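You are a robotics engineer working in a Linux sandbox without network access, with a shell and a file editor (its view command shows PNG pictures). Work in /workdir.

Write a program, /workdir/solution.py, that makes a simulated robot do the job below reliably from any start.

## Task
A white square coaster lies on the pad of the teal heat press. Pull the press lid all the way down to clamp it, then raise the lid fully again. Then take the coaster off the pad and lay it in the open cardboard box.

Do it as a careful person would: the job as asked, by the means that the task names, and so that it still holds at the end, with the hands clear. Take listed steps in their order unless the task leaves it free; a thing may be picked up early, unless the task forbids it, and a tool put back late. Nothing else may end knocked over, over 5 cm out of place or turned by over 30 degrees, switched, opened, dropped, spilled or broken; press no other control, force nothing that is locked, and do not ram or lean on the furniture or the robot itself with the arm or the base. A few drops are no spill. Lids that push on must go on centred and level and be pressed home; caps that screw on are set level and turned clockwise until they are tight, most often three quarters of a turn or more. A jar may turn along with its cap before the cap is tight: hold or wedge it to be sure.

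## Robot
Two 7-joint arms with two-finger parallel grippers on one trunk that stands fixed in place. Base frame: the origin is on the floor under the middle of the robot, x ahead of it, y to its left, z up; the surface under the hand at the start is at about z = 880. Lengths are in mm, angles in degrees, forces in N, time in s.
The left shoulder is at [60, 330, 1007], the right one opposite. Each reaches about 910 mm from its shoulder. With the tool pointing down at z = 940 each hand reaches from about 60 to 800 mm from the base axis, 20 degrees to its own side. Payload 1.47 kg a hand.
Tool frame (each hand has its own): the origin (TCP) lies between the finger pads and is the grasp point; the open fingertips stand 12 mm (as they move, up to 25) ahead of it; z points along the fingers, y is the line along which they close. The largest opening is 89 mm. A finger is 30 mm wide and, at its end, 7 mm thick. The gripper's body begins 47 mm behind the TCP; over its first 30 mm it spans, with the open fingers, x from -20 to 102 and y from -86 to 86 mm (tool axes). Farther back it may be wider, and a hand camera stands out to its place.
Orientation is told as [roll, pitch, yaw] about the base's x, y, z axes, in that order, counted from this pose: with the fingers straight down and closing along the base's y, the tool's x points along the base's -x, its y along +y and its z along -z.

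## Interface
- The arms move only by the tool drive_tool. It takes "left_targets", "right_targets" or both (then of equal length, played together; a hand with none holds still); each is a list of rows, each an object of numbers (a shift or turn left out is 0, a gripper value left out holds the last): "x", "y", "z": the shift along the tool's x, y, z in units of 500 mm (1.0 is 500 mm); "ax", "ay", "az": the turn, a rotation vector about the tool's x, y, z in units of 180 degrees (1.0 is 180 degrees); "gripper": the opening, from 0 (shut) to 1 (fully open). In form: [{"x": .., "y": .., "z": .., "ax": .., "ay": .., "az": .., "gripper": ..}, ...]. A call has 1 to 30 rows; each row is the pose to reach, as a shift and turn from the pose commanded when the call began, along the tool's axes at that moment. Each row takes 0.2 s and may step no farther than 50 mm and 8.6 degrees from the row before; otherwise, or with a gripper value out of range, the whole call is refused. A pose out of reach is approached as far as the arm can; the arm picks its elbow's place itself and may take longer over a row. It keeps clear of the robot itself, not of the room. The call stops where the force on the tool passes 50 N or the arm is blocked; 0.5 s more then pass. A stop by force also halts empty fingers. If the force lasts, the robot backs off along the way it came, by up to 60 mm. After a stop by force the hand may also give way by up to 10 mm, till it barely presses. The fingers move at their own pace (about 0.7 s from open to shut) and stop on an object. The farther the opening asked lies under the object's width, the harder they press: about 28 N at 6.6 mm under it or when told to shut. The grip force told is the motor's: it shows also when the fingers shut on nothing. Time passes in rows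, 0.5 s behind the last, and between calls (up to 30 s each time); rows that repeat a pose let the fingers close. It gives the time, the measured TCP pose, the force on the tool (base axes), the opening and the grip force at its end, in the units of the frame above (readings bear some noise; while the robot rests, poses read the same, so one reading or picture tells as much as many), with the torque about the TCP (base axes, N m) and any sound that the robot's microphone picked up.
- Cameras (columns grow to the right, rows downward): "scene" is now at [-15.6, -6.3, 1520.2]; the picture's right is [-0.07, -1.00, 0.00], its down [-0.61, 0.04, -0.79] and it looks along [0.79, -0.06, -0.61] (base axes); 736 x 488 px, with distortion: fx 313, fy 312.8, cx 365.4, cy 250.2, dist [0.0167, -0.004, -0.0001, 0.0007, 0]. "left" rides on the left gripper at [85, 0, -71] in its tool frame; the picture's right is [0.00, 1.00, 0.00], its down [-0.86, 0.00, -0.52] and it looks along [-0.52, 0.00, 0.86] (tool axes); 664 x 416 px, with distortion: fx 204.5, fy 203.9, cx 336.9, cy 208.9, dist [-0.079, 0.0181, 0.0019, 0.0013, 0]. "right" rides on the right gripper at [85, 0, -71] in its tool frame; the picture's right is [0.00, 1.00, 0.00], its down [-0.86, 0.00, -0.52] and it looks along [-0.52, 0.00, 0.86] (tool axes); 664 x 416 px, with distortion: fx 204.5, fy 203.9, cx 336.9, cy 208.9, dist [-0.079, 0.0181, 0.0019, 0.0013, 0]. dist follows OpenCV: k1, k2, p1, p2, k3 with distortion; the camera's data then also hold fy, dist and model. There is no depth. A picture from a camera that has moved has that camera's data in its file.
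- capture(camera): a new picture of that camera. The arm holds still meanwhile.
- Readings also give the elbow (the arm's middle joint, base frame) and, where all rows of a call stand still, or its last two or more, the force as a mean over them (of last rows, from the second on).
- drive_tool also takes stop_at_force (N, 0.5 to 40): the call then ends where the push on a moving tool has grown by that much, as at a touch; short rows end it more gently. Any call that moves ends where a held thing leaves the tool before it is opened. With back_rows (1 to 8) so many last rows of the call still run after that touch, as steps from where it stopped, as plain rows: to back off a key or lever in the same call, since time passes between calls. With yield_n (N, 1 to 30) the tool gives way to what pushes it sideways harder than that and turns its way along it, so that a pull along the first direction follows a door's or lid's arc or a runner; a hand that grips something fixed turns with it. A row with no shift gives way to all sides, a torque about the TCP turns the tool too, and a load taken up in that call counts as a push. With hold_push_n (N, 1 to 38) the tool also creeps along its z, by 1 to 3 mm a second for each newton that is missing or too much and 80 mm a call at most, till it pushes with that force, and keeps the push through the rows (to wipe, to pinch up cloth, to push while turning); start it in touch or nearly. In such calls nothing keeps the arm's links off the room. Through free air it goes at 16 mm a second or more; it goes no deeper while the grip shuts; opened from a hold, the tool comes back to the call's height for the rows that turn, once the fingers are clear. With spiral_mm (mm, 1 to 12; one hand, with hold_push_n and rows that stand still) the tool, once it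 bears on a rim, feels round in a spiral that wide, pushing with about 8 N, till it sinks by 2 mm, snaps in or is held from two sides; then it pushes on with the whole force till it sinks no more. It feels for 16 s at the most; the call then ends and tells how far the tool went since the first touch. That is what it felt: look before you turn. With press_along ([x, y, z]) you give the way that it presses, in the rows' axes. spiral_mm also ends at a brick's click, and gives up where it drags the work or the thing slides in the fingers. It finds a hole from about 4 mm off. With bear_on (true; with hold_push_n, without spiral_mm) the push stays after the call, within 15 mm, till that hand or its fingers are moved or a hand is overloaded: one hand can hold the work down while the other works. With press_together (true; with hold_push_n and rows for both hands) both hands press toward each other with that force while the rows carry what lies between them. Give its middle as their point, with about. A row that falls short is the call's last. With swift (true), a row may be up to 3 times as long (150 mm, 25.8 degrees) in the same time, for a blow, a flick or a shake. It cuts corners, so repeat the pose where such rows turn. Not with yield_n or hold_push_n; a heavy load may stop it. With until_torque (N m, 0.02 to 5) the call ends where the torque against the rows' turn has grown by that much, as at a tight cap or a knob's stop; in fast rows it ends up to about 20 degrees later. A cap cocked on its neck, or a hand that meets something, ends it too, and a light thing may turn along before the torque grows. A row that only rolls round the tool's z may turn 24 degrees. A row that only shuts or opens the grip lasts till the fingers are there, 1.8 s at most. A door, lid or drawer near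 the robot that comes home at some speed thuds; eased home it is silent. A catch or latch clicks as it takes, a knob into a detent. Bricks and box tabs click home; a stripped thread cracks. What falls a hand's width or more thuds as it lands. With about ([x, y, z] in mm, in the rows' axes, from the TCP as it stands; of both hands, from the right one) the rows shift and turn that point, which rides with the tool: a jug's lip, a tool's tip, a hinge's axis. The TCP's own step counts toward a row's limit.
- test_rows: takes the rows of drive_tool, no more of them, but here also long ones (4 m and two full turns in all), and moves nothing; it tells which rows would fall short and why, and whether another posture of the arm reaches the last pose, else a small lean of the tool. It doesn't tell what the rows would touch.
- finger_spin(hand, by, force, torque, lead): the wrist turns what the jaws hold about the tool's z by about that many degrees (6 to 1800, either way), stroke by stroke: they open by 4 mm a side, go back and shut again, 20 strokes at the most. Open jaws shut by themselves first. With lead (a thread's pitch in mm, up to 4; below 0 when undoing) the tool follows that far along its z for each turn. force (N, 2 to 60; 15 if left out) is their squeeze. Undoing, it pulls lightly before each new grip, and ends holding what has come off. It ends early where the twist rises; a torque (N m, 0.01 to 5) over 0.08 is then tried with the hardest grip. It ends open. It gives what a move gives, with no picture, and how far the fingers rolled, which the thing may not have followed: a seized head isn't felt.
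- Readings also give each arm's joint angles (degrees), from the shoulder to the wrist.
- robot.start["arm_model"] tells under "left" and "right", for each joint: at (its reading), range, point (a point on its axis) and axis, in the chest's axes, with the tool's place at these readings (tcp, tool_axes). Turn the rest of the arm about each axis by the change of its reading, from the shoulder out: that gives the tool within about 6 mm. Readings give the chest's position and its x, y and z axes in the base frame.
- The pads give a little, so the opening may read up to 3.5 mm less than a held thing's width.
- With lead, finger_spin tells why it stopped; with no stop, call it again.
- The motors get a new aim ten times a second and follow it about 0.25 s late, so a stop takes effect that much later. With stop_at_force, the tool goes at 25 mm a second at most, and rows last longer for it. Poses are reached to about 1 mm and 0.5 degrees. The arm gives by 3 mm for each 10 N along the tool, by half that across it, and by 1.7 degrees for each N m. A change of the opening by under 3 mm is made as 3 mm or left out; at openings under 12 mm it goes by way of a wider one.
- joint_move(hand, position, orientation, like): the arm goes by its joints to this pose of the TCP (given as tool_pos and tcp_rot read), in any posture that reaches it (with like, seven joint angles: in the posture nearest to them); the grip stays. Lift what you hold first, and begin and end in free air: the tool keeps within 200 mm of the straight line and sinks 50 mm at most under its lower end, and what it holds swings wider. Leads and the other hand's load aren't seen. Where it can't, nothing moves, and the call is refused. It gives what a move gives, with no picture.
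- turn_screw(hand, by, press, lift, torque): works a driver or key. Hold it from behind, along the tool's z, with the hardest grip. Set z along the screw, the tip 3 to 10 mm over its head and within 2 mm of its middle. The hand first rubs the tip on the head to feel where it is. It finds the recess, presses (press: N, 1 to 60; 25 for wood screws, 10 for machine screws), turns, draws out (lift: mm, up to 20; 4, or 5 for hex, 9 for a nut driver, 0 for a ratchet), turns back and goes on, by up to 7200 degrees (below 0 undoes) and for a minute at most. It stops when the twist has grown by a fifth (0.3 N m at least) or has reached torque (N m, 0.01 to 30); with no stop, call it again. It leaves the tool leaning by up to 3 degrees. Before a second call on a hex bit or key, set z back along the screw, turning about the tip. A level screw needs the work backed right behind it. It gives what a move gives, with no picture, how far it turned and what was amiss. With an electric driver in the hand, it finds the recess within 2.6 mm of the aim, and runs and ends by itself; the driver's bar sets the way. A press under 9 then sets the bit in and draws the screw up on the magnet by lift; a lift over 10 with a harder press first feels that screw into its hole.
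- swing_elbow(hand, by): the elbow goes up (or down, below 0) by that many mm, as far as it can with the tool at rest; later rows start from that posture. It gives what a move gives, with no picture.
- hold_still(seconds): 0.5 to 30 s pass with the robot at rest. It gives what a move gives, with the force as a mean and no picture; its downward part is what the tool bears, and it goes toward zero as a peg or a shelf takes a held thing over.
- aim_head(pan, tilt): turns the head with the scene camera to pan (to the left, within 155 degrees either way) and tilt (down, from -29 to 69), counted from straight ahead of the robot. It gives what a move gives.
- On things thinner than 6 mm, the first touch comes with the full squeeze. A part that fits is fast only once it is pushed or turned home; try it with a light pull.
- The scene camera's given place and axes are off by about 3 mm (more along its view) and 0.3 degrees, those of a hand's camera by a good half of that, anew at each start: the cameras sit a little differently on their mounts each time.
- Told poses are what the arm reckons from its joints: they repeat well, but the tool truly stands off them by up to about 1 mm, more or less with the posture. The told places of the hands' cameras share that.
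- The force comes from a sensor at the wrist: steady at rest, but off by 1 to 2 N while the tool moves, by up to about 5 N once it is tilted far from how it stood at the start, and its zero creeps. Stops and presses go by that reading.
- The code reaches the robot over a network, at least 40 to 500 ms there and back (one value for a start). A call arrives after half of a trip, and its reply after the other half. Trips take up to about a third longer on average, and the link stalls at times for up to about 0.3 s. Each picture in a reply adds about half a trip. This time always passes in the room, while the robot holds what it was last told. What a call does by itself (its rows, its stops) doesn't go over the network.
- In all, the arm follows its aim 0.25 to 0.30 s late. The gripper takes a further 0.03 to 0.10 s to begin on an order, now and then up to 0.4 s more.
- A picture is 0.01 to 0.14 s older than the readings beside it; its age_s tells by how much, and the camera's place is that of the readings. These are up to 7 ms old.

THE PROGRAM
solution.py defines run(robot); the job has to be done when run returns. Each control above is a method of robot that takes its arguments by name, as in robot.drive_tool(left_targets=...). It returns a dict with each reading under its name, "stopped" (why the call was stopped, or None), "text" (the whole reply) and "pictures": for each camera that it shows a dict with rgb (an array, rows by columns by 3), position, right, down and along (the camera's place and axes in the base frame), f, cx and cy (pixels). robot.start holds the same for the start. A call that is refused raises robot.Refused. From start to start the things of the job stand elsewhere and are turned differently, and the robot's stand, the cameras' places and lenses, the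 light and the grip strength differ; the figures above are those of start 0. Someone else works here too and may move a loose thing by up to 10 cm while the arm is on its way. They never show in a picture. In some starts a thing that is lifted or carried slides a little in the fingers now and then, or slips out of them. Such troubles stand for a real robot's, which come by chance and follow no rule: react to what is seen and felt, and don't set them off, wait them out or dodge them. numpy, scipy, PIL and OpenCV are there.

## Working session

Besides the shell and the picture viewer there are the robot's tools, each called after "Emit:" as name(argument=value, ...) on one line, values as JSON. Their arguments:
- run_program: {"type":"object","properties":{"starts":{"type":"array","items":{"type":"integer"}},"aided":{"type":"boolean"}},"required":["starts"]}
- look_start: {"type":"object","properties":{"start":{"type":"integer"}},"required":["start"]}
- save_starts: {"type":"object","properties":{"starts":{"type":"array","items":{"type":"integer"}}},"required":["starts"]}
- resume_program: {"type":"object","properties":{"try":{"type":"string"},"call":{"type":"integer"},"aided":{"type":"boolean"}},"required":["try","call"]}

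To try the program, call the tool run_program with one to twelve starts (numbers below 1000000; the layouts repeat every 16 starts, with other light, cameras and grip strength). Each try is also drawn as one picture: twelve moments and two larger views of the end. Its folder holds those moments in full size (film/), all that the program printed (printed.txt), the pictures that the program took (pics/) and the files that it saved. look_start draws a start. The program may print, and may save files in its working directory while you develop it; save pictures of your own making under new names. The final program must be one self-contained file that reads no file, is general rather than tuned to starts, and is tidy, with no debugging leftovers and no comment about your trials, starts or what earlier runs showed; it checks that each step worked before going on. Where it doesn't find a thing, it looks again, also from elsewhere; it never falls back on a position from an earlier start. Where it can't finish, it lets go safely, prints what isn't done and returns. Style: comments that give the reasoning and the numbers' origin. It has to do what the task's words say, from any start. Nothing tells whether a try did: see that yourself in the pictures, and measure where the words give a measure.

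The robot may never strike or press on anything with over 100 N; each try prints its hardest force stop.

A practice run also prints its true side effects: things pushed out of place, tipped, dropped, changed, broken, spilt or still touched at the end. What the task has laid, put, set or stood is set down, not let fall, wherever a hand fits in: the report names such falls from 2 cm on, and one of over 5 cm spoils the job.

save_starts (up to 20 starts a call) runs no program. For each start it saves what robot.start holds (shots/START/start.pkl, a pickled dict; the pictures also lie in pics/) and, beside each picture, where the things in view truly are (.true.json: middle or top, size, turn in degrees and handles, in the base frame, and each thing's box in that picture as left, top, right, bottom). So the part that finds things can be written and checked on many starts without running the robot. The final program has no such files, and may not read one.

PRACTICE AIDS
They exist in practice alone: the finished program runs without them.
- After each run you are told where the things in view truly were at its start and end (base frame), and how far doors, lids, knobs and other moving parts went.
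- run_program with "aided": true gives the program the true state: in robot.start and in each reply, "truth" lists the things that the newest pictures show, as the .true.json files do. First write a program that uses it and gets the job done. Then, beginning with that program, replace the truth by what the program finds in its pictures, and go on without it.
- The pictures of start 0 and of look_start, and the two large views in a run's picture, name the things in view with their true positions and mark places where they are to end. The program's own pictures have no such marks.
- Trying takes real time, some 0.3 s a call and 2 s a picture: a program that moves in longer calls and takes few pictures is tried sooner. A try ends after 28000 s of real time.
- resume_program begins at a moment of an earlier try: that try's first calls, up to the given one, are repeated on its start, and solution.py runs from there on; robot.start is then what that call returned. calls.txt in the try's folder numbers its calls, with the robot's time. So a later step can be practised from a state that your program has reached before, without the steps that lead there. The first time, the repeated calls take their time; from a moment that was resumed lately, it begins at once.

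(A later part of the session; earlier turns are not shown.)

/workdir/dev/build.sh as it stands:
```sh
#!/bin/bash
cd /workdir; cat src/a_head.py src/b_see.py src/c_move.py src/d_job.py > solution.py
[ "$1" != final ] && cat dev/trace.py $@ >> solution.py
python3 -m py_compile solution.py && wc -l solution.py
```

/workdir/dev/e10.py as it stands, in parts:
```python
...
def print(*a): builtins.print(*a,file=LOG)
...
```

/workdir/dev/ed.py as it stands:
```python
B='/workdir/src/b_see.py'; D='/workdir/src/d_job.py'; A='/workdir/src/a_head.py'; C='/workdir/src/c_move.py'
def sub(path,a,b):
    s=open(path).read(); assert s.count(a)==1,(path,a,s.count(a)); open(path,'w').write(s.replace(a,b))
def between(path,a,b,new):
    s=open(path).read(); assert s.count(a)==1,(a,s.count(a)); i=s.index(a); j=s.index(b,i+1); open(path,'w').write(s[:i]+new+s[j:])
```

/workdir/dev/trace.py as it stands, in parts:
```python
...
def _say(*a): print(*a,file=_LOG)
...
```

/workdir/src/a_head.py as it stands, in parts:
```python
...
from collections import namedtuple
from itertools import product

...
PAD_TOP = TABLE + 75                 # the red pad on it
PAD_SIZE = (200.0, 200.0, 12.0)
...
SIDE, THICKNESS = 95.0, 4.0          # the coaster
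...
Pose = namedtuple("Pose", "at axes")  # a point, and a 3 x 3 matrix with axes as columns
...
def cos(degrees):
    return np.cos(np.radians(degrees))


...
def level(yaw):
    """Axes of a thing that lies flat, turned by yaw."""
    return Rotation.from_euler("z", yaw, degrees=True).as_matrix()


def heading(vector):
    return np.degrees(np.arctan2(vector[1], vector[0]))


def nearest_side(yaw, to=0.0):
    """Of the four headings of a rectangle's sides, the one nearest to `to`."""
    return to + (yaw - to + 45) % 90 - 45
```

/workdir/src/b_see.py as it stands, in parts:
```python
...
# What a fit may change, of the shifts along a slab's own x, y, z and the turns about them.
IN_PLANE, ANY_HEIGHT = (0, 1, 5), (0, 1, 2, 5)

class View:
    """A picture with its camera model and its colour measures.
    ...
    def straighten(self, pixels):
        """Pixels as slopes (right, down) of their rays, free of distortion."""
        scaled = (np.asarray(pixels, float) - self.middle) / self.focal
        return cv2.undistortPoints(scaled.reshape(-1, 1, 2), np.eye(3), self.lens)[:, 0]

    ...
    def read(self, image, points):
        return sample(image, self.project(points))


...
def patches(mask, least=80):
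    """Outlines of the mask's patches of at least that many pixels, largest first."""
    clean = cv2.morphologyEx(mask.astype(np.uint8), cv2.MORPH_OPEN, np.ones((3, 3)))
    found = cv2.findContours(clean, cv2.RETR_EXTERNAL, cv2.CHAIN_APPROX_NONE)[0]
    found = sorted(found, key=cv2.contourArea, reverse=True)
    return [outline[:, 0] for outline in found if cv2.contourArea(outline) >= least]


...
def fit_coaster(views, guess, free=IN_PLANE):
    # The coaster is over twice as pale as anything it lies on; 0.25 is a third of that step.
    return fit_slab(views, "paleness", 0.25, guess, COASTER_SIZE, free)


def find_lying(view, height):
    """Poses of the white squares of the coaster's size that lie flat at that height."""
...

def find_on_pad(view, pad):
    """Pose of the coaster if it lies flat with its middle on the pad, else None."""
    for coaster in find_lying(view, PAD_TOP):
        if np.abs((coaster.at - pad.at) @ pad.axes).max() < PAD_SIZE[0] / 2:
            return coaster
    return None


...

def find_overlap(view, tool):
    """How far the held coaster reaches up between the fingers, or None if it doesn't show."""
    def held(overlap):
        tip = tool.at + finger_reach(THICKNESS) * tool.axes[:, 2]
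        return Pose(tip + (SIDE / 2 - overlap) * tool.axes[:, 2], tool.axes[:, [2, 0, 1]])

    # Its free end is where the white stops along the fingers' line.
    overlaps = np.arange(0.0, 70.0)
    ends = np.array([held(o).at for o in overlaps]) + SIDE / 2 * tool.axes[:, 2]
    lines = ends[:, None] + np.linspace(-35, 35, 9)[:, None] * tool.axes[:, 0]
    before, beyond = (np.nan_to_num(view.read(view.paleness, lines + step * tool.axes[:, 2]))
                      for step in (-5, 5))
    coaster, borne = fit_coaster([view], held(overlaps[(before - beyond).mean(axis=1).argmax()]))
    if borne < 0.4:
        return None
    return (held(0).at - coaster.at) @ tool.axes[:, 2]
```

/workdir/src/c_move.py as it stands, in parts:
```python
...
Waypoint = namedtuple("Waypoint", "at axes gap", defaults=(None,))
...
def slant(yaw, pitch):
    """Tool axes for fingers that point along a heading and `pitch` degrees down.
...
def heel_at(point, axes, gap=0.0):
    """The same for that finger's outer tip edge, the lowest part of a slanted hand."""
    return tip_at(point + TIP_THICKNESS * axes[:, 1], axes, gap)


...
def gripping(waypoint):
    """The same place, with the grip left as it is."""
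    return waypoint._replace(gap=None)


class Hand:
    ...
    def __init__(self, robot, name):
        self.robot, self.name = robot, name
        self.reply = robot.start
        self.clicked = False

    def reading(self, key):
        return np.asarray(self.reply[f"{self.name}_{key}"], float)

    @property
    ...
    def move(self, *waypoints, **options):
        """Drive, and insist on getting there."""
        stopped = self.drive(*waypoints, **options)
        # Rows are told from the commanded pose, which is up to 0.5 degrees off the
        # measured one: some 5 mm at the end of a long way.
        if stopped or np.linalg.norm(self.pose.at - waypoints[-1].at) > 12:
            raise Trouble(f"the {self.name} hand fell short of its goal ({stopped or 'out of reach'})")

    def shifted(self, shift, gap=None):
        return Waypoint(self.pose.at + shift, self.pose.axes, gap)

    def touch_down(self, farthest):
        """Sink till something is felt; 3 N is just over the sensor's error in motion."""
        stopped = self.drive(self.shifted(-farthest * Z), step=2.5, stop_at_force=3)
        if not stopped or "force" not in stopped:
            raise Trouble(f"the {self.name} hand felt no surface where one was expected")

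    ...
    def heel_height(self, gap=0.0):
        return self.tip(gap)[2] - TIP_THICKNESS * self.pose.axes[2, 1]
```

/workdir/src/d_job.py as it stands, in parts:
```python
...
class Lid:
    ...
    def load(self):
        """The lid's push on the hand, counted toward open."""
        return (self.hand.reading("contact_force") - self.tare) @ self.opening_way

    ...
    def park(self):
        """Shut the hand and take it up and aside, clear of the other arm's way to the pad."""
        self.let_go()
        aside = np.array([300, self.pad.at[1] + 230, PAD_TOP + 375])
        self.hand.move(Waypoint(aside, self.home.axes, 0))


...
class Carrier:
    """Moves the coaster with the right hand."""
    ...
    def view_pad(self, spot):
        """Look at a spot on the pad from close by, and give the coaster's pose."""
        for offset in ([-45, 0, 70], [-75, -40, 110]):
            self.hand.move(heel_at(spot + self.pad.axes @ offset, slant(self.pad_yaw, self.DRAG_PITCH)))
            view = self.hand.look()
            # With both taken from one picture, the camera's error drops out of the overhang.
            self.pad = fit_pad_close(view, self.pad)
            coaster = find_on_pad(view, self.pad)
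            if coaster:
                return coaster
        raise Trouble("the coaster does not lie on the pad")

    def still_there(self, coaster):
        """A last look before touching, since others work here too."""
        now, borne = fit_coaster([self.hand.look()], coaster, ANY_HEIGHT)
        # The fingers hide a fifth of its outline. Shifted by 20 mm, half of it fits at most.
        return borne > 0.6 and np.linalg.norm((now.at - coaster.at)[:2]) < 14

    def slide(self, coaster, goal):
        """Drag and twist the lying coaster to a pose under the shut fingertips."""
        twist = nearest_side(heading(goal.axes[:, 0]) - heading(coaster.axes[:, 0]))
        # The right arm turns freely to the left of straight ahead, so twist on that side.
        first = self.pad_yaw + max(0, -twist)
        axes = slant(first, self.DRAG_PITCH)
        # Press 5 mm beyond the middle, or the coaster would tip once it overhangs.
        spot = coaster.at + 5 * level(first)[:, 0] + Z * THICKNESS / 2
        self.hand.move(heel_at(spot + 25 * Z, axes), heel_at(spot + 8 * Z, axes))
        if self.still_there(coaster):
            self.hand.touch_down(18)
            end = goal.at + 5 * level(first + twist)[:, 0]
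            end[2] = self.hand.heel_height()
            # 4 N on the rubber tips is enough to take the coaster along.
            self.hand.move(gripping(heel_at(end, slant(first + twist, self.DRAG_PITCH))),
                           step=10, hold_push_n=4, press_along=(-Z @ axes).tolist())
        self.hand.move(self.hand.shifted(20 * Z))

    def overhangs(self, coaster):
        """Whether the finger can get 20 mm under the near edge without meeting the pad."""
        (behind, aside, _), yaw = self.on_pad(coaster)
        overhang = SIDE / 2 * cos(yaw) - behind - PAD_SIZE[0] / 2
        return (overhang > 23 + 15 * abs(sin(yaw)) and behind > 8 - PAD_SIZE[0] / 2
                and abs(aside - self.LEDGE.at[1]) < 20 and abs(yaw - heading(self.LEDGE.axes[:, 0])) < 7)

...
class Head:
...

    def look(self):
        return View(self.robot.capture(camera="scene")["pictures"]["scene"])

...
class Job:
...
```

```bash
cd /workdir; python3 - <<'E'
exec(open('/workdir/dev/ed.py').read())
sub(A,"from itertools import product","from itertools import chain, product")
between(B,'def find_on_pad(view, pad):','def find_overlap','''def find_tilted(view):
    """Poses, with z upward, that the white four-cornered patches would have as the coaster."""
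    square = np.array([[-1, 1, 0], [1, 1, 0], [1, -1, 0], [-1, -1, 0]]) * SIDE / 2
    for outline in patches(view.white, 200):
        hull = cv2.convexHull(view.straighten(outline).astype(np.float32))
        corners = cv2.approxPolyDP(hull, 0.04 * cv2.arcLength(hull, True), True)
        if len(corners) != 4:
            continue
        # A flat square seen from one place has two possible poses; try both.
        _, turns, shifts, _ = cv2.solvePnPGeneric(square, corners[:, 0].astype(float), np.eye(3),
                                                  None, flags=cv2.SOLVEPNP_IPPE)
        for turn, shift in zip(turns, shifts):
            axes = view.axes.T @ cv2.Rodrigues(turn)[0]
            guess = Pose(view.origin + shift[:, 0] @ view.axes,
                         axes if axes[2, 2] > 0 else axes * [1, -1, -1])
            if np.isfinite(axes).all():
                coaster, borne = fit_coaster([view], guess, ANY_POSE)
                if borne > 0.75:
                    yield coaster


def find_on_pad(view, pad):
    """Pose of the coaster if it lies on the pad or is tipped over its edge, else None."""
    for coaster in chain(find_lying(view, PAD_TOP), find_tilted(view)):
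        offset = np.abs((coaster.at - pad.at) @ pad.axes)
        # From the pad down to the base, 12 mm lower, it slopes by 15 degrees at most.
        if offset.max() < (PAD_SIZE[0] + SIDE) / 2 and offset[2] < 15 and coaster.axes[2, 2] > cos(20):
            return coaster
    return None


''')
sub(B,"IN_PLANE, ANY_HEIGHT = (0, 1, 5), (0, 1, 2, 5)","IN_PLANE, ANY_HEIGHT, ANY_POSE = (0, 1, 5), (0, 1, 2, 5), range(6)")
sub(C,'''        self.clicked = False

''','''        self.clicked = False
        self.shoulder = (robot.start["chest position"]
                         + np.dot(robot.start["arm_model"][name]["point"][0], robot.start["chest axes"]))

''')
sub(C,'''    def look(self):
        return View(self.robot.capture(camera=self.name)''','''    def reaches(self, waypoint):
        """The wrist, 247 mm behind the TCP, gets 724 mm from the shoulder; keep 14 in hand."""
        return np.linalg.norm(waypoint.at - 247 * waypoint.axes[:, 2] - self.shoulder) < 710

    def look(self):
        return View(self.robot.capture(camera=self.name)''')
sub(D,'''        for offset in ([-45, 0, 70], [-75, -40, 110]):
            self.hand.move(heel_at(spot + self.pad.axes @ offset, slant(self.pad_yaw, self.DRAG_PITCH)))
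''','''        # The far and the left part may be out of reach, but show well from over the middle.
        near = np.minimum((spot - self.pad.at) @ self.pad.axes, 0) * [1, 1, 0]
        for offset in ([-45, 0, 70], [-75, -40, 110]):
            self.hand.move(heel_at(self.pad.at + self.pad.axes @ (near + offset),
                                   slant(self.pad_yaw, self.DRAG_PITCH)))
''')
between(D,'    def slide(self, coaster, goal):','    def overhangs','''    def slide(self, coaster, goal):
        """Drag and twist the lying coaster to a pose under the shut fingertips."""
        twist = nearest_side(heading(goal.axes[:, 0]) - heading(coaster.axes[:, 0]))
        # The right arm turns freely to the left of straight ahead, so twist on that side.
        yaw, pitch = self.pad_yaw + max(0, -twist), self.DRAG_PITCH
        # Press 5 mm beyond the middle, or the coaster would tip once it overhangs.
        beyond = 5 * self.pad.axes[:, 0]
        spot = coaster.at + beyond + Z * THICKNESS / 2
        if not self.hand.reaches(heel_at(spot + 25 * Z, slant(yaw, pitch))):
            # Pointing away from the shoulder gains over 100 mm. The twist has to wait.
            yaw, pitch, twist = heading(spot - self.hand.shoulder), 45, 0
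        axes = slant(yaw, pitch)
        self.hand.move(heel_at(spot + 25 * Z, axes), heel_at(spot + 10 * Z, axes))
        if self.still_there(coaster):
            self.hand.touch_down(22)
            end = goal.at + beyond
            end[2] = self.hand.heel_height()
            # 4 N on the rubber tips is enough to take the coaster along.
            self.hand.move(gripping(heel_at(end, slant(yaw + twist, pitch))),
                           step=10, hold_push_n=4, press_along=(-Z @ axes).tolist())
        self.hand.move(self.hand.shifted(20 * Z))

''')
E
cat > dev/shove.py <<'E'

# dev hook: the left hand first drags the coaster somewhere awkward
def _shove(job,to,yaw):
    c=Carrier(job.left,job.head,job.lid.pad); c.hand.reaches=lambda w:True
    h=job.left; home=h.pose; pad=c.pad
    h.move(h.shifted(0*Z,0)); g=heel_at(pad.at+[-160,60,200],slant(0,55)); h.move(g)
    co=c.view_pad(pad.at); c.still_there=lambda co:True
    co=c.view_pad(pad.at)
    c.slide(co,Pose(c.pad.at+[*to,0],level(yaw))); h.move(g); h.move(Waypoint(*home)); _say('SHOVED',to,yaw)
_do=Job.find_press
def _fp(self):
    _do(self); pad=self.lid.pad.at
    m=[t for t in self.robot.start['truth'] if t['name']=='mailer'][0]['top']
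    to,yaw,early=CASES[int(m[0])]
    _shove(self,to,yaw)
    if not early:
        def _wl(): self.clamped=self.raised=True; self.lid.park()
        self.work_lid=_wl
Job.find_press=_fp
CASES={373:((62,62),0,False),443:((30,60),-25,True),529:((-118,-20),15,False),501:((-10,-112),0,False),489:((60,-55),30,False),500:((-20,110),0,False)}
E
dev/build.sh dev/shove.py
```

```text
1213 solution.py
```

Emit:
run_program(starts=[70,74,68,71,77,72], aided=true)

```text
start 70: the program crashed; ended at 0 s after 0 calls; force stops 0; side effects: none; picture: runs/019_start70/film.png
truly, at the start (base frame, mm): heat press lid middle [665.0, 220.0, 1148.0], turned to 65.0 degrees (shut 0.0, open 65.0); coaster with transfer middle [590.0, 220.0, 957.0], turned 0.0 degrees; mailer top [373.0, -153.0, 884.0], turned 6.0 degrees; badge press lever middle [474.0, 605.0, 1183.0], turned to -0.0 degrees (shut 0.0, open 70.0); heat press  switch middle [388.0, 330.0, 913.0], turned to -0.0 degrees (shut 0.0, open 38.0); sticker pouch middle [350.0, -320.0, 882.0], turned -91.0 degrees; sticker pouch middle [350.0, -450.0, 882.0], turned -86.0 degrees; open mailer box middle [373.0, -153.0, 905.0], turned 6.0 degrees; impulse sealer timer knob middle [511.0, -500.0, 909.0], turned to 0.0 degrees (shut 0.0, open 270.0); impulse sealer bar middle [658.0, -390.0, 997.0], turned to -0.0 degrees (shut 0.0, open 18.0); badge press upper die middle [480.0, 650.0, 1008.0], slid to -0.0 (shut 0.0, open 46.0); heat press middle [600.0, 220.0, 945.0], turned -90.0 degrees; impulse sealer middle [620.0, -400.0, 922.0], turned -90.0 degrees
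truly, at the end (base frame, mm): heat press lid middle [665.0, 220.0, 1148.0], turned to 65.0 degrees (shut 0.0, open 65.0); coaster with transfer middle [590.0, 220.0, 957.0], turned 0.0 degrees; mailer top [373.0, -153.0, 884.0], turned 6.0 degrees; badge press lever middle [474.0, 605.0, 1183.0], turned to -0.0 degrees (shut 0.0, open 70.0); heat press  switch middle [388.0, 330.0, 913.0], turned to -0.0 degrees (shut 0.0, open 38.0); sticker pouch middle [350.0, -320.0, 882.0], turned -91.0 degrees; sticker pouch middle [350.0, -450.0, 882.0], turned -86.0 degrees; open mailer box middle [373.0, -153.0, 905.0], turned 6.0 degrees; impulse sealer timer knob middle [511.0, -500.0, 909.0], turned to 0.0 degrees (shut 0.0, open 270.0); impulse sealer bar middle [658.0, -390.0, 997.0], turned to -0.0 degrees (shut 0.0, open 18.0); badge press upper die middle [480.0, 650.0, 1008.0], slid to -0.0 (shut 0.0, open 46.0); heat press middle [600.0, 220.0, 945.0], turned -90.0 degrees; impulse sealer middle [620.0, -400.0, 922.0], turned -90.0 degrees
truly, parts that move: heat press lid turns from 0 (shut) to 65 (open) degrees: 65 at the start, 65 to 65 on the way, 65 at the end; badge press lever turns from 0 (shut) to 70 (open) degrees: -0 at the start, -0 to -0 on the way, -0 at the end; heat press  switch turns from 0 (shut) to 38 (open) degrees: -0 at the start, -0 to -0 on the way, -0 at the end; impulse sealer timer knob turns from 0 (shut) to 270 (open) degrees: 0 at the start, 0 to 0 on the way, 0 at the end; impulse sealer bar turns from 0 (shut) to 18 (open) degrees: -0 at the start, -0 to -0 on the way, -0 at the end; badge press upper die slides from 0 (shut) to 46 (open) mm: -0 at the start, -0 to -0 on the way, -0 at the end
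Traceback (most recent call last):
  File "solution.py", line 1189, in <module>
    for _n in('fit_pad_close','fit_pad','find_lid','find_box','fit_box','find_overlap','find_leaning','fit_coaster'): _watch(globals(),_n)
                                                                                                                      ~~~~~~^^^^^^^^^^^^^^
  File "solution.py", line 1185, in _watch
    f=o[n] if isinstance(o,dict) else getattr(o,n)
      ~^^^
KeyError: 'find_leaning'

start 74: the program crashed; ended at 0 s after 0 calls; force stops 0; side effects: none; picture: runs/019_start74/film.png
truly, at the start (base frame, mm): heat press lid middle [665.0, 220.0, 1148.0], turned to 65.0 degrees (shut 0.0, open 65.0); coaster with transfer middle [590.0, 220.0, 957.0], turned 0.0 degrees; mailer top [443.0, -71.0, 884.0], turned 119.0 degrees; badge press lever middle [474.0, 605.0, 1183.0], turned to -0.0 degrees (shut 0.0, open 70.0); heat press  switch middle [388.0, 330.0, 913.0], turned to -0.0 degrees (shut 0.0, open 38.0); sticker pouch middle [350.0, -320.0, 882.0], turned -91.0 degrees; sticker pouch middle [350.0, -450.0, 882.0], turned -86.0 degrees; impulse sealer timer knob middle [511.0, -500.0, 909.0], turned to 0.0 degrees (shut 0.0, open 270.0); impulse sealer bar middle [658.0, -390.0, 997.0], turned to -0.0 degrees (shut 0.0, open 18.0); badge press upper die middle [480.0, 650.0, 1008.0], slid to -0.0 (shut 0.0, open 46.0); heat press middle [600.0, 220.0, 945.0], turned -90.0 degrees; open mailer box middle [443.0, -71.0, 905.0], turned 119.0 degrees; impulse sealer middle [620.0, -400.0, 922.0], turned -90.0 degrees
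truly, at the end (base frame, mm): heat press lid middle [665.0, 220.0, 1148.0], turned to 65.0 degrees (shut 0.0, open 65.0); coaster with transfer middle [590.0, 220.0, 957.0], turned 0.0 degrees; mailer top [443.0, -71.0, 884.0], turned 119.0 degrees; badge press lever middle [474.0, 605.0, 1183.0], turned to -0.0 degrees (shut 0.0, open 70.0); heat press  switch middle [388.0, 330.0, 913.0], turned to -0.0 degrees (shut 0.0, open 38.0); sticker pouch middle [350.0, -320.0, 882.0], turned -91.0 degrees; sticker pouch middle [350.0, -450.0, 882.0], turned -86.0 degrees; impulse sealer timer knob middle [511.0, -500.0, 909.0], turned to 0.0 degrees (shut 0.0, open 270.0); impulse sealer bar middle [658.0, -390.0, 997.0], turned to -0.0 degrees (shut 0.0, open 18.0); badge press upper die middle [480.0, 650.0, 1008.0], slid to -0.0 (shut 0.0, open 46.0); heat press middle [600.0, 220.0, 945.0], turned -90.0 degrees; open mailer box middle [443.0, -71.0, 905.0], turned 119.0 degrees; impulse sealer middle [620.0, -400.0, 922.0], turned -90.0 degrees
truly, parts that move: heat press lid turns from 0 (shut) to 65 (open) degrees: 65 at the start, 65 to 65 on the way, 65 at the end; badge press lever turns from 0 (shut) to 70 (open) degrees: -0 at the start, -0 to -0 on the way, -0 at the end; heat press  switch turns from 0 (shut) to 38 (open) degrees: -0 at the start, -0 to -0 on the way, -0 at the end; impulse sealer timer knob turns from 0 (shut) to 270 (open) degrees: 0 at the start, 0 to 0 on the way, 0 at the end; impulse sealer bar turns from 0 (shut) to 18 (open) degrees: -0 at the start, -0 to -0 on the way, -0 at the end; badge press upper die slides from 0 (shut) to 46 (open) mm: -0 at the start, -0 to -0 on the way, -0 at the end
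Traceback (most recent call last):
  File "solution.py", line 1189, in <module>
    for _n in('fit_pad_close','fit_pad','find_lid','find_box','fit_box','find_overlap','find_leaning','fit_coaster'): _watch(globals(),_n)
                                                                                                                      ~~~~~~^^^^^^^^^^^^^^
  File "solution.py", line 1185, in _watch
    f=o[n] if isinstance(o,dict) else getattr(o,n)
      ~^^^
KeyError: 'find_leaning'

start 68: the program crashed; ended at 0 s after 0 calls; force stops 0; side effects: none; picture: runs/019_start68/film.png
truly, at the start (base frame, mm): heat press lid middle [615.0, 120.0, 1148.0], turned to 65.0 degrees (shut 0.0, open 65.0); coaster with transfer middle [540.0, 120.0, 957.0], turned 0.0 degrees; mailer top [529.0, -152.0, 884.0], turned -11.0 degrees; badge press lever middle [424.0, 505.0, 1183.0], turned to -0.0 degrees (shut 0.0, open 70.0); badge press upper die middle [430.0, 550.0, 1008.0], slid to -0.0 (shut 0.0, open 46.0); heat press  switch middle [338.0, 230.0, 913.0], turned to -0.0 degrees (shut 0.0, open 38.0); sticker pouch middle [300.0, -420.0, 882.0], turned -91.0 degrees; impulse sealer bar middle [608.0, -490.0, 997.0], turned to -0.0 degrees (shut 0.0, open 18.0); sticker pouch middle [300.0, -550.0, 882.0], turned -86.0 degrees; open mailer box middle [529.0, -152.0, 905.0], turned -11.0 degrees; impulse sealer middle [570.0, -500.0, 922.0], turned -90.0 degrees; impulse sealer timer knob middle [461.0, -600.0, 909.0], turned to 0.0 degrees (shut 0.0, open 270.0); heat press middle [550.0, 120.0, 945.0], turned -90.0 degrees
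truly, at the end (base frame, mm): heat press lid middle [615.0, 120.0, 1148.0], turned to 65.0 degrees (shut 0.0, open 65.0); coaster with transfer middle [540.0, 120.0, 957.0], turned 0.0 degrees; mailer top [529.0, -152.0, 884.0], turned -11.0 degrees; badge press lever middle [424.0, 505.0, 1183.0], turned to -0.0 degrees (shut 0.0, open 70.0); badge press upper die middle [430.0, 550.0, 1008.0], slid to -0.0 (shut 0.0, open 46.0); heat press  switch middle [338.0, 230.0, 913.0], turned to -0.0 degrees (shut 0.0, open 38.0); sticker pouch middle [300.0, -420.0, 882.0], turned -91.0 degrees; impulse sealer bar middle [608.0, -490.0, 997.0], turned to -0.0 degrees (shut 0.0, open 18.0); sticker pouch middle [300.0, -550.0, 882.0], turned -86.0 degrees; open mailer box middle [529.0, -152.0, 905.0], turned -11.0 degrees; impulse sealer middle [570.0, -500.0, 922.0], turned -90.0 degrees; impulse sealer timer knob middle [461.0, -600.0, 909.0], turned to 0.0 degrees (shut 0.0, open 270.0); heat press middle [550.0, 120.0, 945.0], turned -90.0 degrees
truly, parts that move: heat press lid turns from 0 (shut) to 65 (open) degrees: 65 at the start, 65 to 65 on the way, 65 at the end; badge press lever turns from 0 (shut) to 70 (open) degrees: -0 at the start, -0 to -0 on the way, -0 at the end; badge press upper die slides from 0 (shut) to 46 (open) mm: -0 at the start, -0 to -0 on the way, -0 at the end; heat press  switch turns from 0 (shut) to 38 (open) degrees: -0 at the start, -0 to -0 on the way, -0 at the end; impulse sealer bar turns from 0 (shut) to 18 (open) degrees: -0 at the start, -0 to -0 on the way, -0 at the end; impulse sealer timer knob turns from 0 (shut) to 270 (open) degrees: 0 at the start, 0 to 0 on the way, 0 at the end
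Traceback (most recent call last):
  File "solution.py", line 1189, in <module>
    for _n in('fit_pad_close','fit_pad','find_lid','find_box','fit_box','find_overlap','find_leaning','fit_coaster'): _watch(globals(),_n)
                                                                                                                      ~~~~~~^^^^^^^^^^^^^^
  File "solution.py", line 1185, in _watch
    f=o[n] if isinstance(o,dict) else getattr(o,n)
      ~^^^
KeyError: 'find_leaning'

start 71: the program crashed; ended at 0 s after 0 calls; force stops 0; side effects: none; picture: runs/019_start71/film.png
truly, at the start (base frame, mm): heat press lid middle [615.0, 170.0, 1148.0], turned to 65.0 degrees (shut 0.0, open 65.0); coaster with transfer middle [540.0, 170.0, 957.0], turned 0.0 degrees; mailer top [501.0, -93.0, 884.0], turned 93.0 degrees; badge press lever middle [424.0, 555.0, 1183.0], turned to -0.0 degrees (shut 0.0, open 70.0); heat press  switch middle [338.0, 280.0, 913.0], turned to -0.0 degrees (shut 0.0, open 38.0); sticker pouch middle [300.0, -370.0, 882.0], turned -91.0 degrees; badge press upper die middle [430.0, 600.0, 1008.0], slid to -0.0 (shut 0.0, open 46.0); impulse sealer bar middle [608.0, -440.0, 997.0], turned to -0.0 degrees (shut 0.0, open 18.0); sticker pouch middle [300.0, -500.0, 882.0], turned -86.0 degrees; impulse sealer timer knob middle [461.0, -550.0, 909.0], turned to 0.0 degrees (shut 0.0, open 270.0); heat press middle [550.0, 170.0, 945.0], turned -90.0 degrees; impulse sealer middle [570.0, -450.0, 922.0], turned -90.0 degrees; open mailer box middle [501.0, -93.0, 905.0], turned 93.0 degrees
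truly, at the end (base frame, mm): heat press lid middle [615.0, 170.0, 1148.0], turned to 65.0 degrees (shut 0.0, open 65.0); coaster with transfer middle [540.0, 170.0, 957.0], turned 0.0 degrees; mailer top [501.0, -93.0, 884.0], turned 93.0 degrees; badge press lever middle [424.0, 555.0, 1183.0], turned to -0.0 degrees (shut 0.0, open 70.0); heat press  switch middle [338.0, 280.0, 913.0], turned to -0.0 degrees (shut 0.0, open 38.0); sticker pouch middle [300.0, -370.0, 882.0], turned -91.0 degrees; badge press upper die middle [430.0, 600.0, 1008.0], slid to -0.0 (shut 0.0, open 46.0); impulse sealer bar middle [608.0, -440.0, 997.0], turned to -0.0 degrees (shut 0.0, open 18.0); sticker pouch middle [300.0, -500.0, 882.0], turned -86.0 degrees; impulse sealer timer knob middle [461.0, -550.0, 909.0], turned to 0.0 degrees (shut 0.0, open 270.0); heat press middle [550.0, 170.0, 945.0], turned -90.0 degrees; impulse sealer middle [570.0, -450.0, 922.0], turned -90.0 degrees; open mailer box middle [501.0, -93.0, 905.0], turned 93.0 degrees
truly, parts that move: heat press lid turns from 0 (shut) to 65 (open) degrees: 65 at the start, 65 to 65 on the way, 65 at the end; badge press lever turns from 0 (shut) to 70 (open) degrees: -0 at the start, -0 to -0 on the way, -0 at the end; heat press  switch turns from 0 (shut) to 38 (open) degrees: -0 at the start, -0 to -0 on the way, -0 at the end; badge press upper die slides from 0 (shut) to 46 (open) mm: -0 at the start, -0 to -0 on the way, -0 at the end; impulse sealer bar turns from 0 (shut) to 18 (open) degrees: -0 at the start, -0 to -0 on the way, -0 at the end; impulse sealer timer knob turns from 0 (shut) to 270 (open) degrees: 0 at the start, 0 to 0 on the way, 0 at the end
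Traceback (most recent call last):
  File "solution.py", line 1189, in <module>
    for _n in('fit_pad_close','fit_pad','find_lid','find_box','fit_box','find_overlap','find_leaning','fit_coaster'): _watch(globals(),_n)
                                                                                                                      ~~~~~~^^^^^^^^^^^^^^
  File "solution.py", line 1185, in _watch
    f=o[n] if isinstance(o,dict) else getattr(o,n)
      ~^^^
KeyError: 'find_leaning'

start 77: the program crashed; ended at 0 s after 0 calls; force stops 0; side effects: none; picture: runs/019_start77/film.png
truly, at the start (base frame, mm): heat press lid middle [615.0, 120.0, 1148.0], turned to 65.0 degrees (shut 0.0, open 65.0); coaster with transfer middle [540.0, 120.0, 957.0], turned 0.0 degrees; mailer top [489.0, -213.0, 884.0], turned -34.0 degrees; badge press lever middle [424.0, 505.0, 1183.0], turned to -0.0 degrees (shut 0.0, open 70.0); badge press upper die middle [430.0, 550.0, 1008.0], slid to -0.0 (shut 0.0, open 46.0); heat press  switch middle [338.0, 230.0, 913.0], turned to -0.0 degrees (shut 0.0, open 38.0); sticker pouch middle [300.0, -420.0, 882.0], turned -91.0 degrees; open mailer box middle [489.0, -213.0, 905.0], turned -34.0 degrees; impulse sealer bar middle [608.0, -490.0, 997.0], turned to -0.0 degrees (shut 0.0, open 18.0); sticker pouch middle [300.0, -550.0, 882.0], turned -86.0 degrees; impulse sealer middle [570.0, -500.0, 922.0], turned -90.0 degrees; impulse sealer timer knob middle [461.0, -600.0, 909.0], turned to 0.0 degrees (shut 0.0, open 270.0); heat press middle [550.0, 120.0, 945.0], turned -90.0 degrees
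truly, at the end (base frame, mm): heat press lid middle [615.0, 120.0, 1148.0], turned to 65.0 degrees (shut 0.0, open 65.0); coaster with transfer middle [540.0, 120.0, 957.0], turned 0.0 degrees; mailer top [489.0, -213.0, 884.0], turned -34.0 degrees; badge press lever middle [424.0, 505.0, 1183.0], turned to -0.0 degrees (shut 0.0, open 70.0); badge press upper die middle [430.0, 550.0, 1008.0], slid to -0.0 (shut 0.0, open 46.0); heat press  switch middle [338.0, 230.0, 913.0], turned to -0.0 degrees (shut 0.0, open 38.0); sticker pouch middle [300.0, -420.0, 882.0], turned -91.0 degrees; open mailer box middle [489.0, -213.0, 905.0], turned -34.0 degrees; impulse sealer bar middle [608.0, -490.0, 997.0], turned to -0.0 degrees (shut 0.0, open 18.0); sticker pouch middle [300.0, -550.0, 882.0], turned -86.0 degrees; impulse sealer middle [570.0, -500.0, 922.0], turned -90.0 degrees; impulse sealer timer knob middle [461.0, -600.0, 909.0], turned to 0.0 degrees (shut 0.0, open 270.0); heat press middle [550.0, 120.0, 945.0], turned -90.0 degrees
truly, parts that move: heat press lid turns from 0 (shut) to 65 (open) degrees: 65 at the start, 65 to 65 on the way, 65 at the end; badge press lever turns from 0 (shut) to 70 (open) degrees: -0 at the start, -0 to -0 on the way, -0 at the end; badge press upper die slides from 0 (shut) to 46 (open) mm: -0 at the start, -0 to -0 on the way, -0 at the end; heat press  switch turns from 0 (shut) to 38 (open) degrees: -0 at the start, -0 to -0 on the way, -0 at the end; impulse sealer bar turns from 0 (shut) to 18 (open) degrees: -0 at the start, -0 to -0 on the way, -0 at the end; impulse sealer timer knob turns from 0 (shut) to 270 (open) degrees: 0 at the start, 0 to 0 on the way, 0 at the end
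Traceback (most recent call last):
  File "solution.py", line 1189, in <module>
    for _n in('fit_pad_close','fit_pad','find_lid','find_box','fit_box','find_overlap','find_leaning','fit_coaster'): _watch(globals(),_n)
                                                                                                                      ~~~~~~^^^^^^^^^^^^^^
  File "solution.py", line 1185, in _watch
    f=o[n] if isinstance(o,dict) else getattr(o,n)
      ~^^^
KeyError: 'find_leaning'

start 72: the program crashed; ended at 0 s after 0 calls; force stops 0; side effects: none; picture: runs/019_start72/film.png
truly, at the start (base frame, mm): heat press lid middle [615.0, 120.0, 1148.0], turned to 65.0 degrees (shut 0.0, open 65.0); coaster with transfer middle [540.0, 120.0, 957.0], turned 0.0 degrees; mailer top [500.0, -186.0, 884.0], turned 68.0 degrees; badge press lever middle [424.0, 505.0, 1183.0], turned to -0.0 degrees (shut 0.0, open 70.0); badge press upper die middle [430.0, 550.0, 1008.0], slid to -0.0 (shut 0.0, open 46.0); heat press  switch middle [338.0, 230.0, 913.0], turned to -0.0 degrees (shut 0.0, open 38.0); sticker pouch middle [300.0, -420.0, 882.0], turned -91.0 degrees; impulse sealer bar middle [608.0, -490.0, 997.0], turned to -0.0 degrees (shut 0.0, open 18.0); open mailer box middle [500.0, -186.0, 905.0], turned 68.0 degrees; sticker pouch middle [300.0, -550.0, 882.0], turned -86.0 degrees; impulse sealer middle [570.0, -500.0, 922.0], turned -90.0 degrees; impulse sealer timer knob middle [461.0, -600.0, 909.0], turned to 0.0 degrees (shut 0.0, open 270.0); heat press middle [550.0, 120.0, 945.0], turned -90.0 degrees
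truly, at the end (base frame, mm): heat press lid middle [615.0, 120.0, 1148.0], turned to 65.0 degrees (shut 0.0, open 65.0); coaster with transfer middle [540.0, 120.0, 957.0], turned 0.0 degrees; mailer top [500.0, -186.0, 884.0], turned 68.0 degrees; badge press lever middle [424.0, 505.0, 1183.0], turned to -0.0 degrees (shut 0.0, open 70.0); badge press upper die middle [430.0, 550.0, 1008.0], slid to -0.0 (shut 0.0, open 46.0); heat press  switch middle [338.0, 230.0, 913.0], turned to -0.0 degrees (shut 0.0, open 38.0); sticker pouch middle [300.0, -420.0, 882.0], turned -91.0 degrees; impulse sealer bar middle [608.0, -490.0, 997.0], turned to -0.0 degrees (shut 0.0, open 18.0); open mailer box middle [500.0, -186.0, 905.0], turned 68.0 degrees; sticker pouch middle [300.0, -550.0, 882.0], turned -86.0 degrees; impulse sealer middle [570.0, -500.0, 922.0], turned -90.0 degrees; impulse sealer timer knob middle [461.0, -600.0, 909.0], turned to 0.0 degrees (shut 0.0, open 270.0); heat press middle [550.0, 120.0, 945.0], turned -90.0 degrees
truly, parts that move: heat press lid turns from 0 (shut) to 65 (open) degrees: 65 at the start, 65 to 65 on the way, 65 at the end; badge press lever turns from 0 (shut) to 70 (open) degrees: -0 at the start, -0 to -0 on the way, -0 at the end; badge press upper die slides from 0 (shut) to 46 (open) mm: -0 at the start, -0 to -0 on the way, -0 at the end; heat press  switch turns from 0 (shut) to 38 (open) degrees: -0 at the start, -0 to -0 on the way, -0 at the end; impulse sealer bar turns from 0 (shut) to 18 (open) degrees: -0 at the start, -0 to -0 on the way, -0 at the end; impulse sealer timer knob turns from 0 (shut) to 270 (open) degrees: 0 at the start, 0 to 0 on the way, 0 at the end
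Traceback (most recent call last):
  File "solution.py", line 1189, in <module>
    for _n in('fit_pad_close','fit_pad','find_lid','find_box','fit_box','find_overlap','find_leaning','fit_coaster'): _watch(globals(),_n)
                                                                                                                      ~~~~~~^^^^^^^^^^^^^^
  File "solution.py", line 1185, in _watch
    f=o[n] if isinstance(o,dict) else getattr(o,n)
      ~^^^
KeyError: 'find_leaning'
```

```bash
cd /workdir; sed -i "s/'find_leaning',/'find_on_pad',/" dev/trace.py; cat > dev/build.sh <<'E'
#!/bin/bash
cd /workdir; cat src/a_head.py src/b_see.py src/c_move.py src/d_job.py > solution.py
[ "$1" != final ] && cat dev/trace.py $@ >> solution.py
mkdir -p /tmp/chk; cd /tmp/chk; python3 - <<'P' && wc -l /workdir/solution.py
import runpy,pickle
g=runpy.run_path('/workdir/solution.py')
class R: start=pickle.load(open('/workdir/shots/0/start.pkl','rb'))
j=g['Job'](R()); print('shoulder',j.right.shoulder)
P
E
dev/build.sh dev/shove.py
```

```text
shoulder [  60.3 -330.  1007.1]
1213 /workdir/solution.py
```

Emit:
run_program(starts=[70], aided=true)

```text
start 70: the program ran to its end; ended at 23 s after 14 calls; force stops 0; side effects: none; picture: runs/020_start70/film.png
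truly, at the start (base frame, mm): heat press lid middle [665.0, 220.0, 1148.0], turned to 65.0 degrees (shut 0.0, open 65.0); coaster with transfer middle [590.0, 220.0, 957.0], turned 0.0 degrees; mailer top [373.0, -153.0, 884.0], turned 6.0 degrees; badge press lever middle [474.0, 605.0, 1183.0], turned to -0.0 degrees (shut 0.0, open 70.0); heat press  switch middle [388.0, 330.0, 913.0], turned to -0.0 degrees (shut 0.0, open 38.0); sticker pouch middle [350.0, -320.0, 882.0], turned -91.0 degrees; sticker pouch middle [350.0, -450.0, 882.0], turned -86.0 degrees; open mailer box middle [373.0, -153.0, 905.0], turned 6.0 degrees; impulse sealer timer knob middle [511.0, -500.0, 909.0], turned to 0.0 degrees (shut 0.0, open 270.0); impulse sealer bar middle [658.0, -390.0, 997.0], turned to -0.0 degrees (shut 0.0, open 18.0); badge press upper die middle [480.0, 650.0, 1008.0], slid to -0.0 (shut 0.0, open 46.0); heat press middle [600.0, 220.0, 945.0], turned -90.0 degrees; impulse sealer middle [620.0, -400.0, 922.0], turned -90.0 degrees
truly, at the end (base frame, mm): heat press lid middle [665.0, 220.0, 1148.0], turned to 64.9 degrees (shut 0.0, open 65.0); coaster with transfer middle [650.0, 282.0, 957.0], turned -2.0 degrees; mailer top [373.0, -153.0, 884.0], turned 6.0 degrees; heat press  switch middle [388.0, 330.0, 913.0], turned to -0.0 degrees (shut 0.0, open 38.0); badge press lever middle [474.0, 605.0, 1183.0], turned to -0.0 degrees (shut 0.0, open 70.0); sticker pouch middle [350.0, -320.0, 882.0], turned -91.0 degrees; badge press upper die middle [480.0, 650.0, 1008.0], slid to -0.0 (shut 0.0, open 46.0); sticker pouch middle [350.0, -450.0, 882.0], turned -86.0 degrees; heat press middle [600.0, 220.0, 945.0], turned -90.0 degrees; open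 mailer box middle [373.0, -153.0, 905.0], turned 6.0 degrees; impulse sealer bar middle [658.0, -390.0, 997.0], turned to -0.0 degrees (shut 0.0, open 18.0); impulse sealer timer knob middle [511.0, -500.0, 909.0], turned to 0.0 degrees (shut 0.0, open 270.0)
truly, parts that move: heat press lid turns from 0 (shut) to 65 (open) degrees: 65 at the start, 64.9 to 65 on the way, 64.9 at the end; badge press lever turns from 0 (shut) to 70 (open) degrees: -0 at the start, -0 to -0 on the way, -0 at the end; heat press  switch turns from 0 (shut) to 38 (open) degrees: -0 at the start, -0 to -0 on the way, -0 at the end; impulse sealer timer knob turns from 0 (shut) to 270 (open) degrees: 0 at the start, 0 to 0 on the way, 0 at the end; impulse sealer bar turns from 0 (shut) to 18 (open) degrees: -0 at the start, -0 to -0 on the way, -0 at the end; badge press upper die slides from 0 (shut) to 46 (open) mm: -0 at the start, -0 to -0 on the way, -0 at the end
Not done: clamping the lid, raising the lid, laying the coaster in the box; the left hand fell short of its goal (out of reach).
```

```bash
cd /workdir; ls; ls dev runs | head -100; cat dev/build.sh; cat dev/shove.py; wc -l src/*.py
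```

```text
__pycache__
dev
pics
runs
shots
solution.py
src
start0
view
dev:
base.py
build.sh
data.py
drop.py
e1.py
e10.py
e2.py
e3.py
e4.py
e5.py
e6.py
e7.py
e8.py
e9.py
ed.py
good_016_final.py
good_016_traced.py
k2.py
kin.py
mont.py
ov.py
pinch.py
shove.py
show.png
show.py
summ.py
t1.py
t2.py
t3.py
t4.py
t5.py
t6.py
trace.py
vis.py

runs:
002_start3
003_start0
004_start0
005_start0
006_start0
007_start0
008_start1
008_start12
008_start2
008_start5
009_start2
010_start18
010_start19
010_start21
010_start22
010_start24
010_start26
010_start29
010_start31
011_start21
011_start32
011_start33
011_start35
011_start36
011_start39
011_start41
011_start43
011_start44
011_start46
012_start47
012_start53
013_start53
014_start47
014_start50
014_start54
014_start56
014_start58
014_start61
015_start50
015_start62
015_start63
015_start64
015_start65
015_start67
016_start68
016_start69
016_start70
016_start71
016_start72
016_start73
016_start74
016_start75
016_start76
016_start77
017_start64
017_start66
017_start67
017_start68
017_start69
017_start70
017_start71
017_start74
018_start70
#!/bin/bash
cd /workdir; cat src/a_head.py src/b_see.py src/c_move.py src/d_job.py > solution.py
[ "$1" != final ] && cat dev/trace.py $@ >> solution.py
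mkdir -p /tmp/chk; cd /tmp/chk; python3 - <<'P' && wc -l /workdir/solution.py
import runpy,pickle
g=runpy.run_path('/workdir/solution.py')
class R: start=pickle.load(open('/workdir/shots/0/start.pkl','rb'))
j=g['Job'](R()); print('shoulder',j.right.shoulder)
P

# dev hook: the left hand first drags the coaster somewhere awkward
def _shove(job,to,yaw):
    c=Carrier(job.left,job.head,job.lid.pad); c.hand.reaches=lambda w:True
    h=job.left; home=h.pose; pad=c.pad
    h.move(h.shifted(0*Z,0)); g=heel_at(pad.at+[-160,60,200],slant(0,55)); h.move(g)
    co=c.view_pad(pad.at); c.still_there=lambda co:True
    co=c.view_pad(pad.at)
    c.slide(co,Pose(c.pad.at+[*to,0],level(yaw))); h.move(g); h.move(Waypoint(*home)); _say('SHOVED',to,yaw)
_do=Job.find_press
def _fp(self):
    _do(self); pad=self.lid.pad.at
    m=[t for t in self.robot.start['truth'] if t['name']=='mailer'][0]['top']
    to,yaw,early=CASES[int(m[0])]
    _shove(self,to,yaw)
    if not early:
        def _wl(): self.clamped=self.raised=True; self.lid.park()
        self.work_lid=_wl
Job.find_press=_fp
CASES={373:((62,62),0,False),443:((30,60),-25,True),529:((-118,-20),15,False),501:((-10,-112),0,False),489:((60,-55),30,False),500:((-20,110),0,False)}
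   71 src/a_head.py
  372 src/b_see.py
  139 src/c_move.py
  565 src/d_job.py
 1147 total
```

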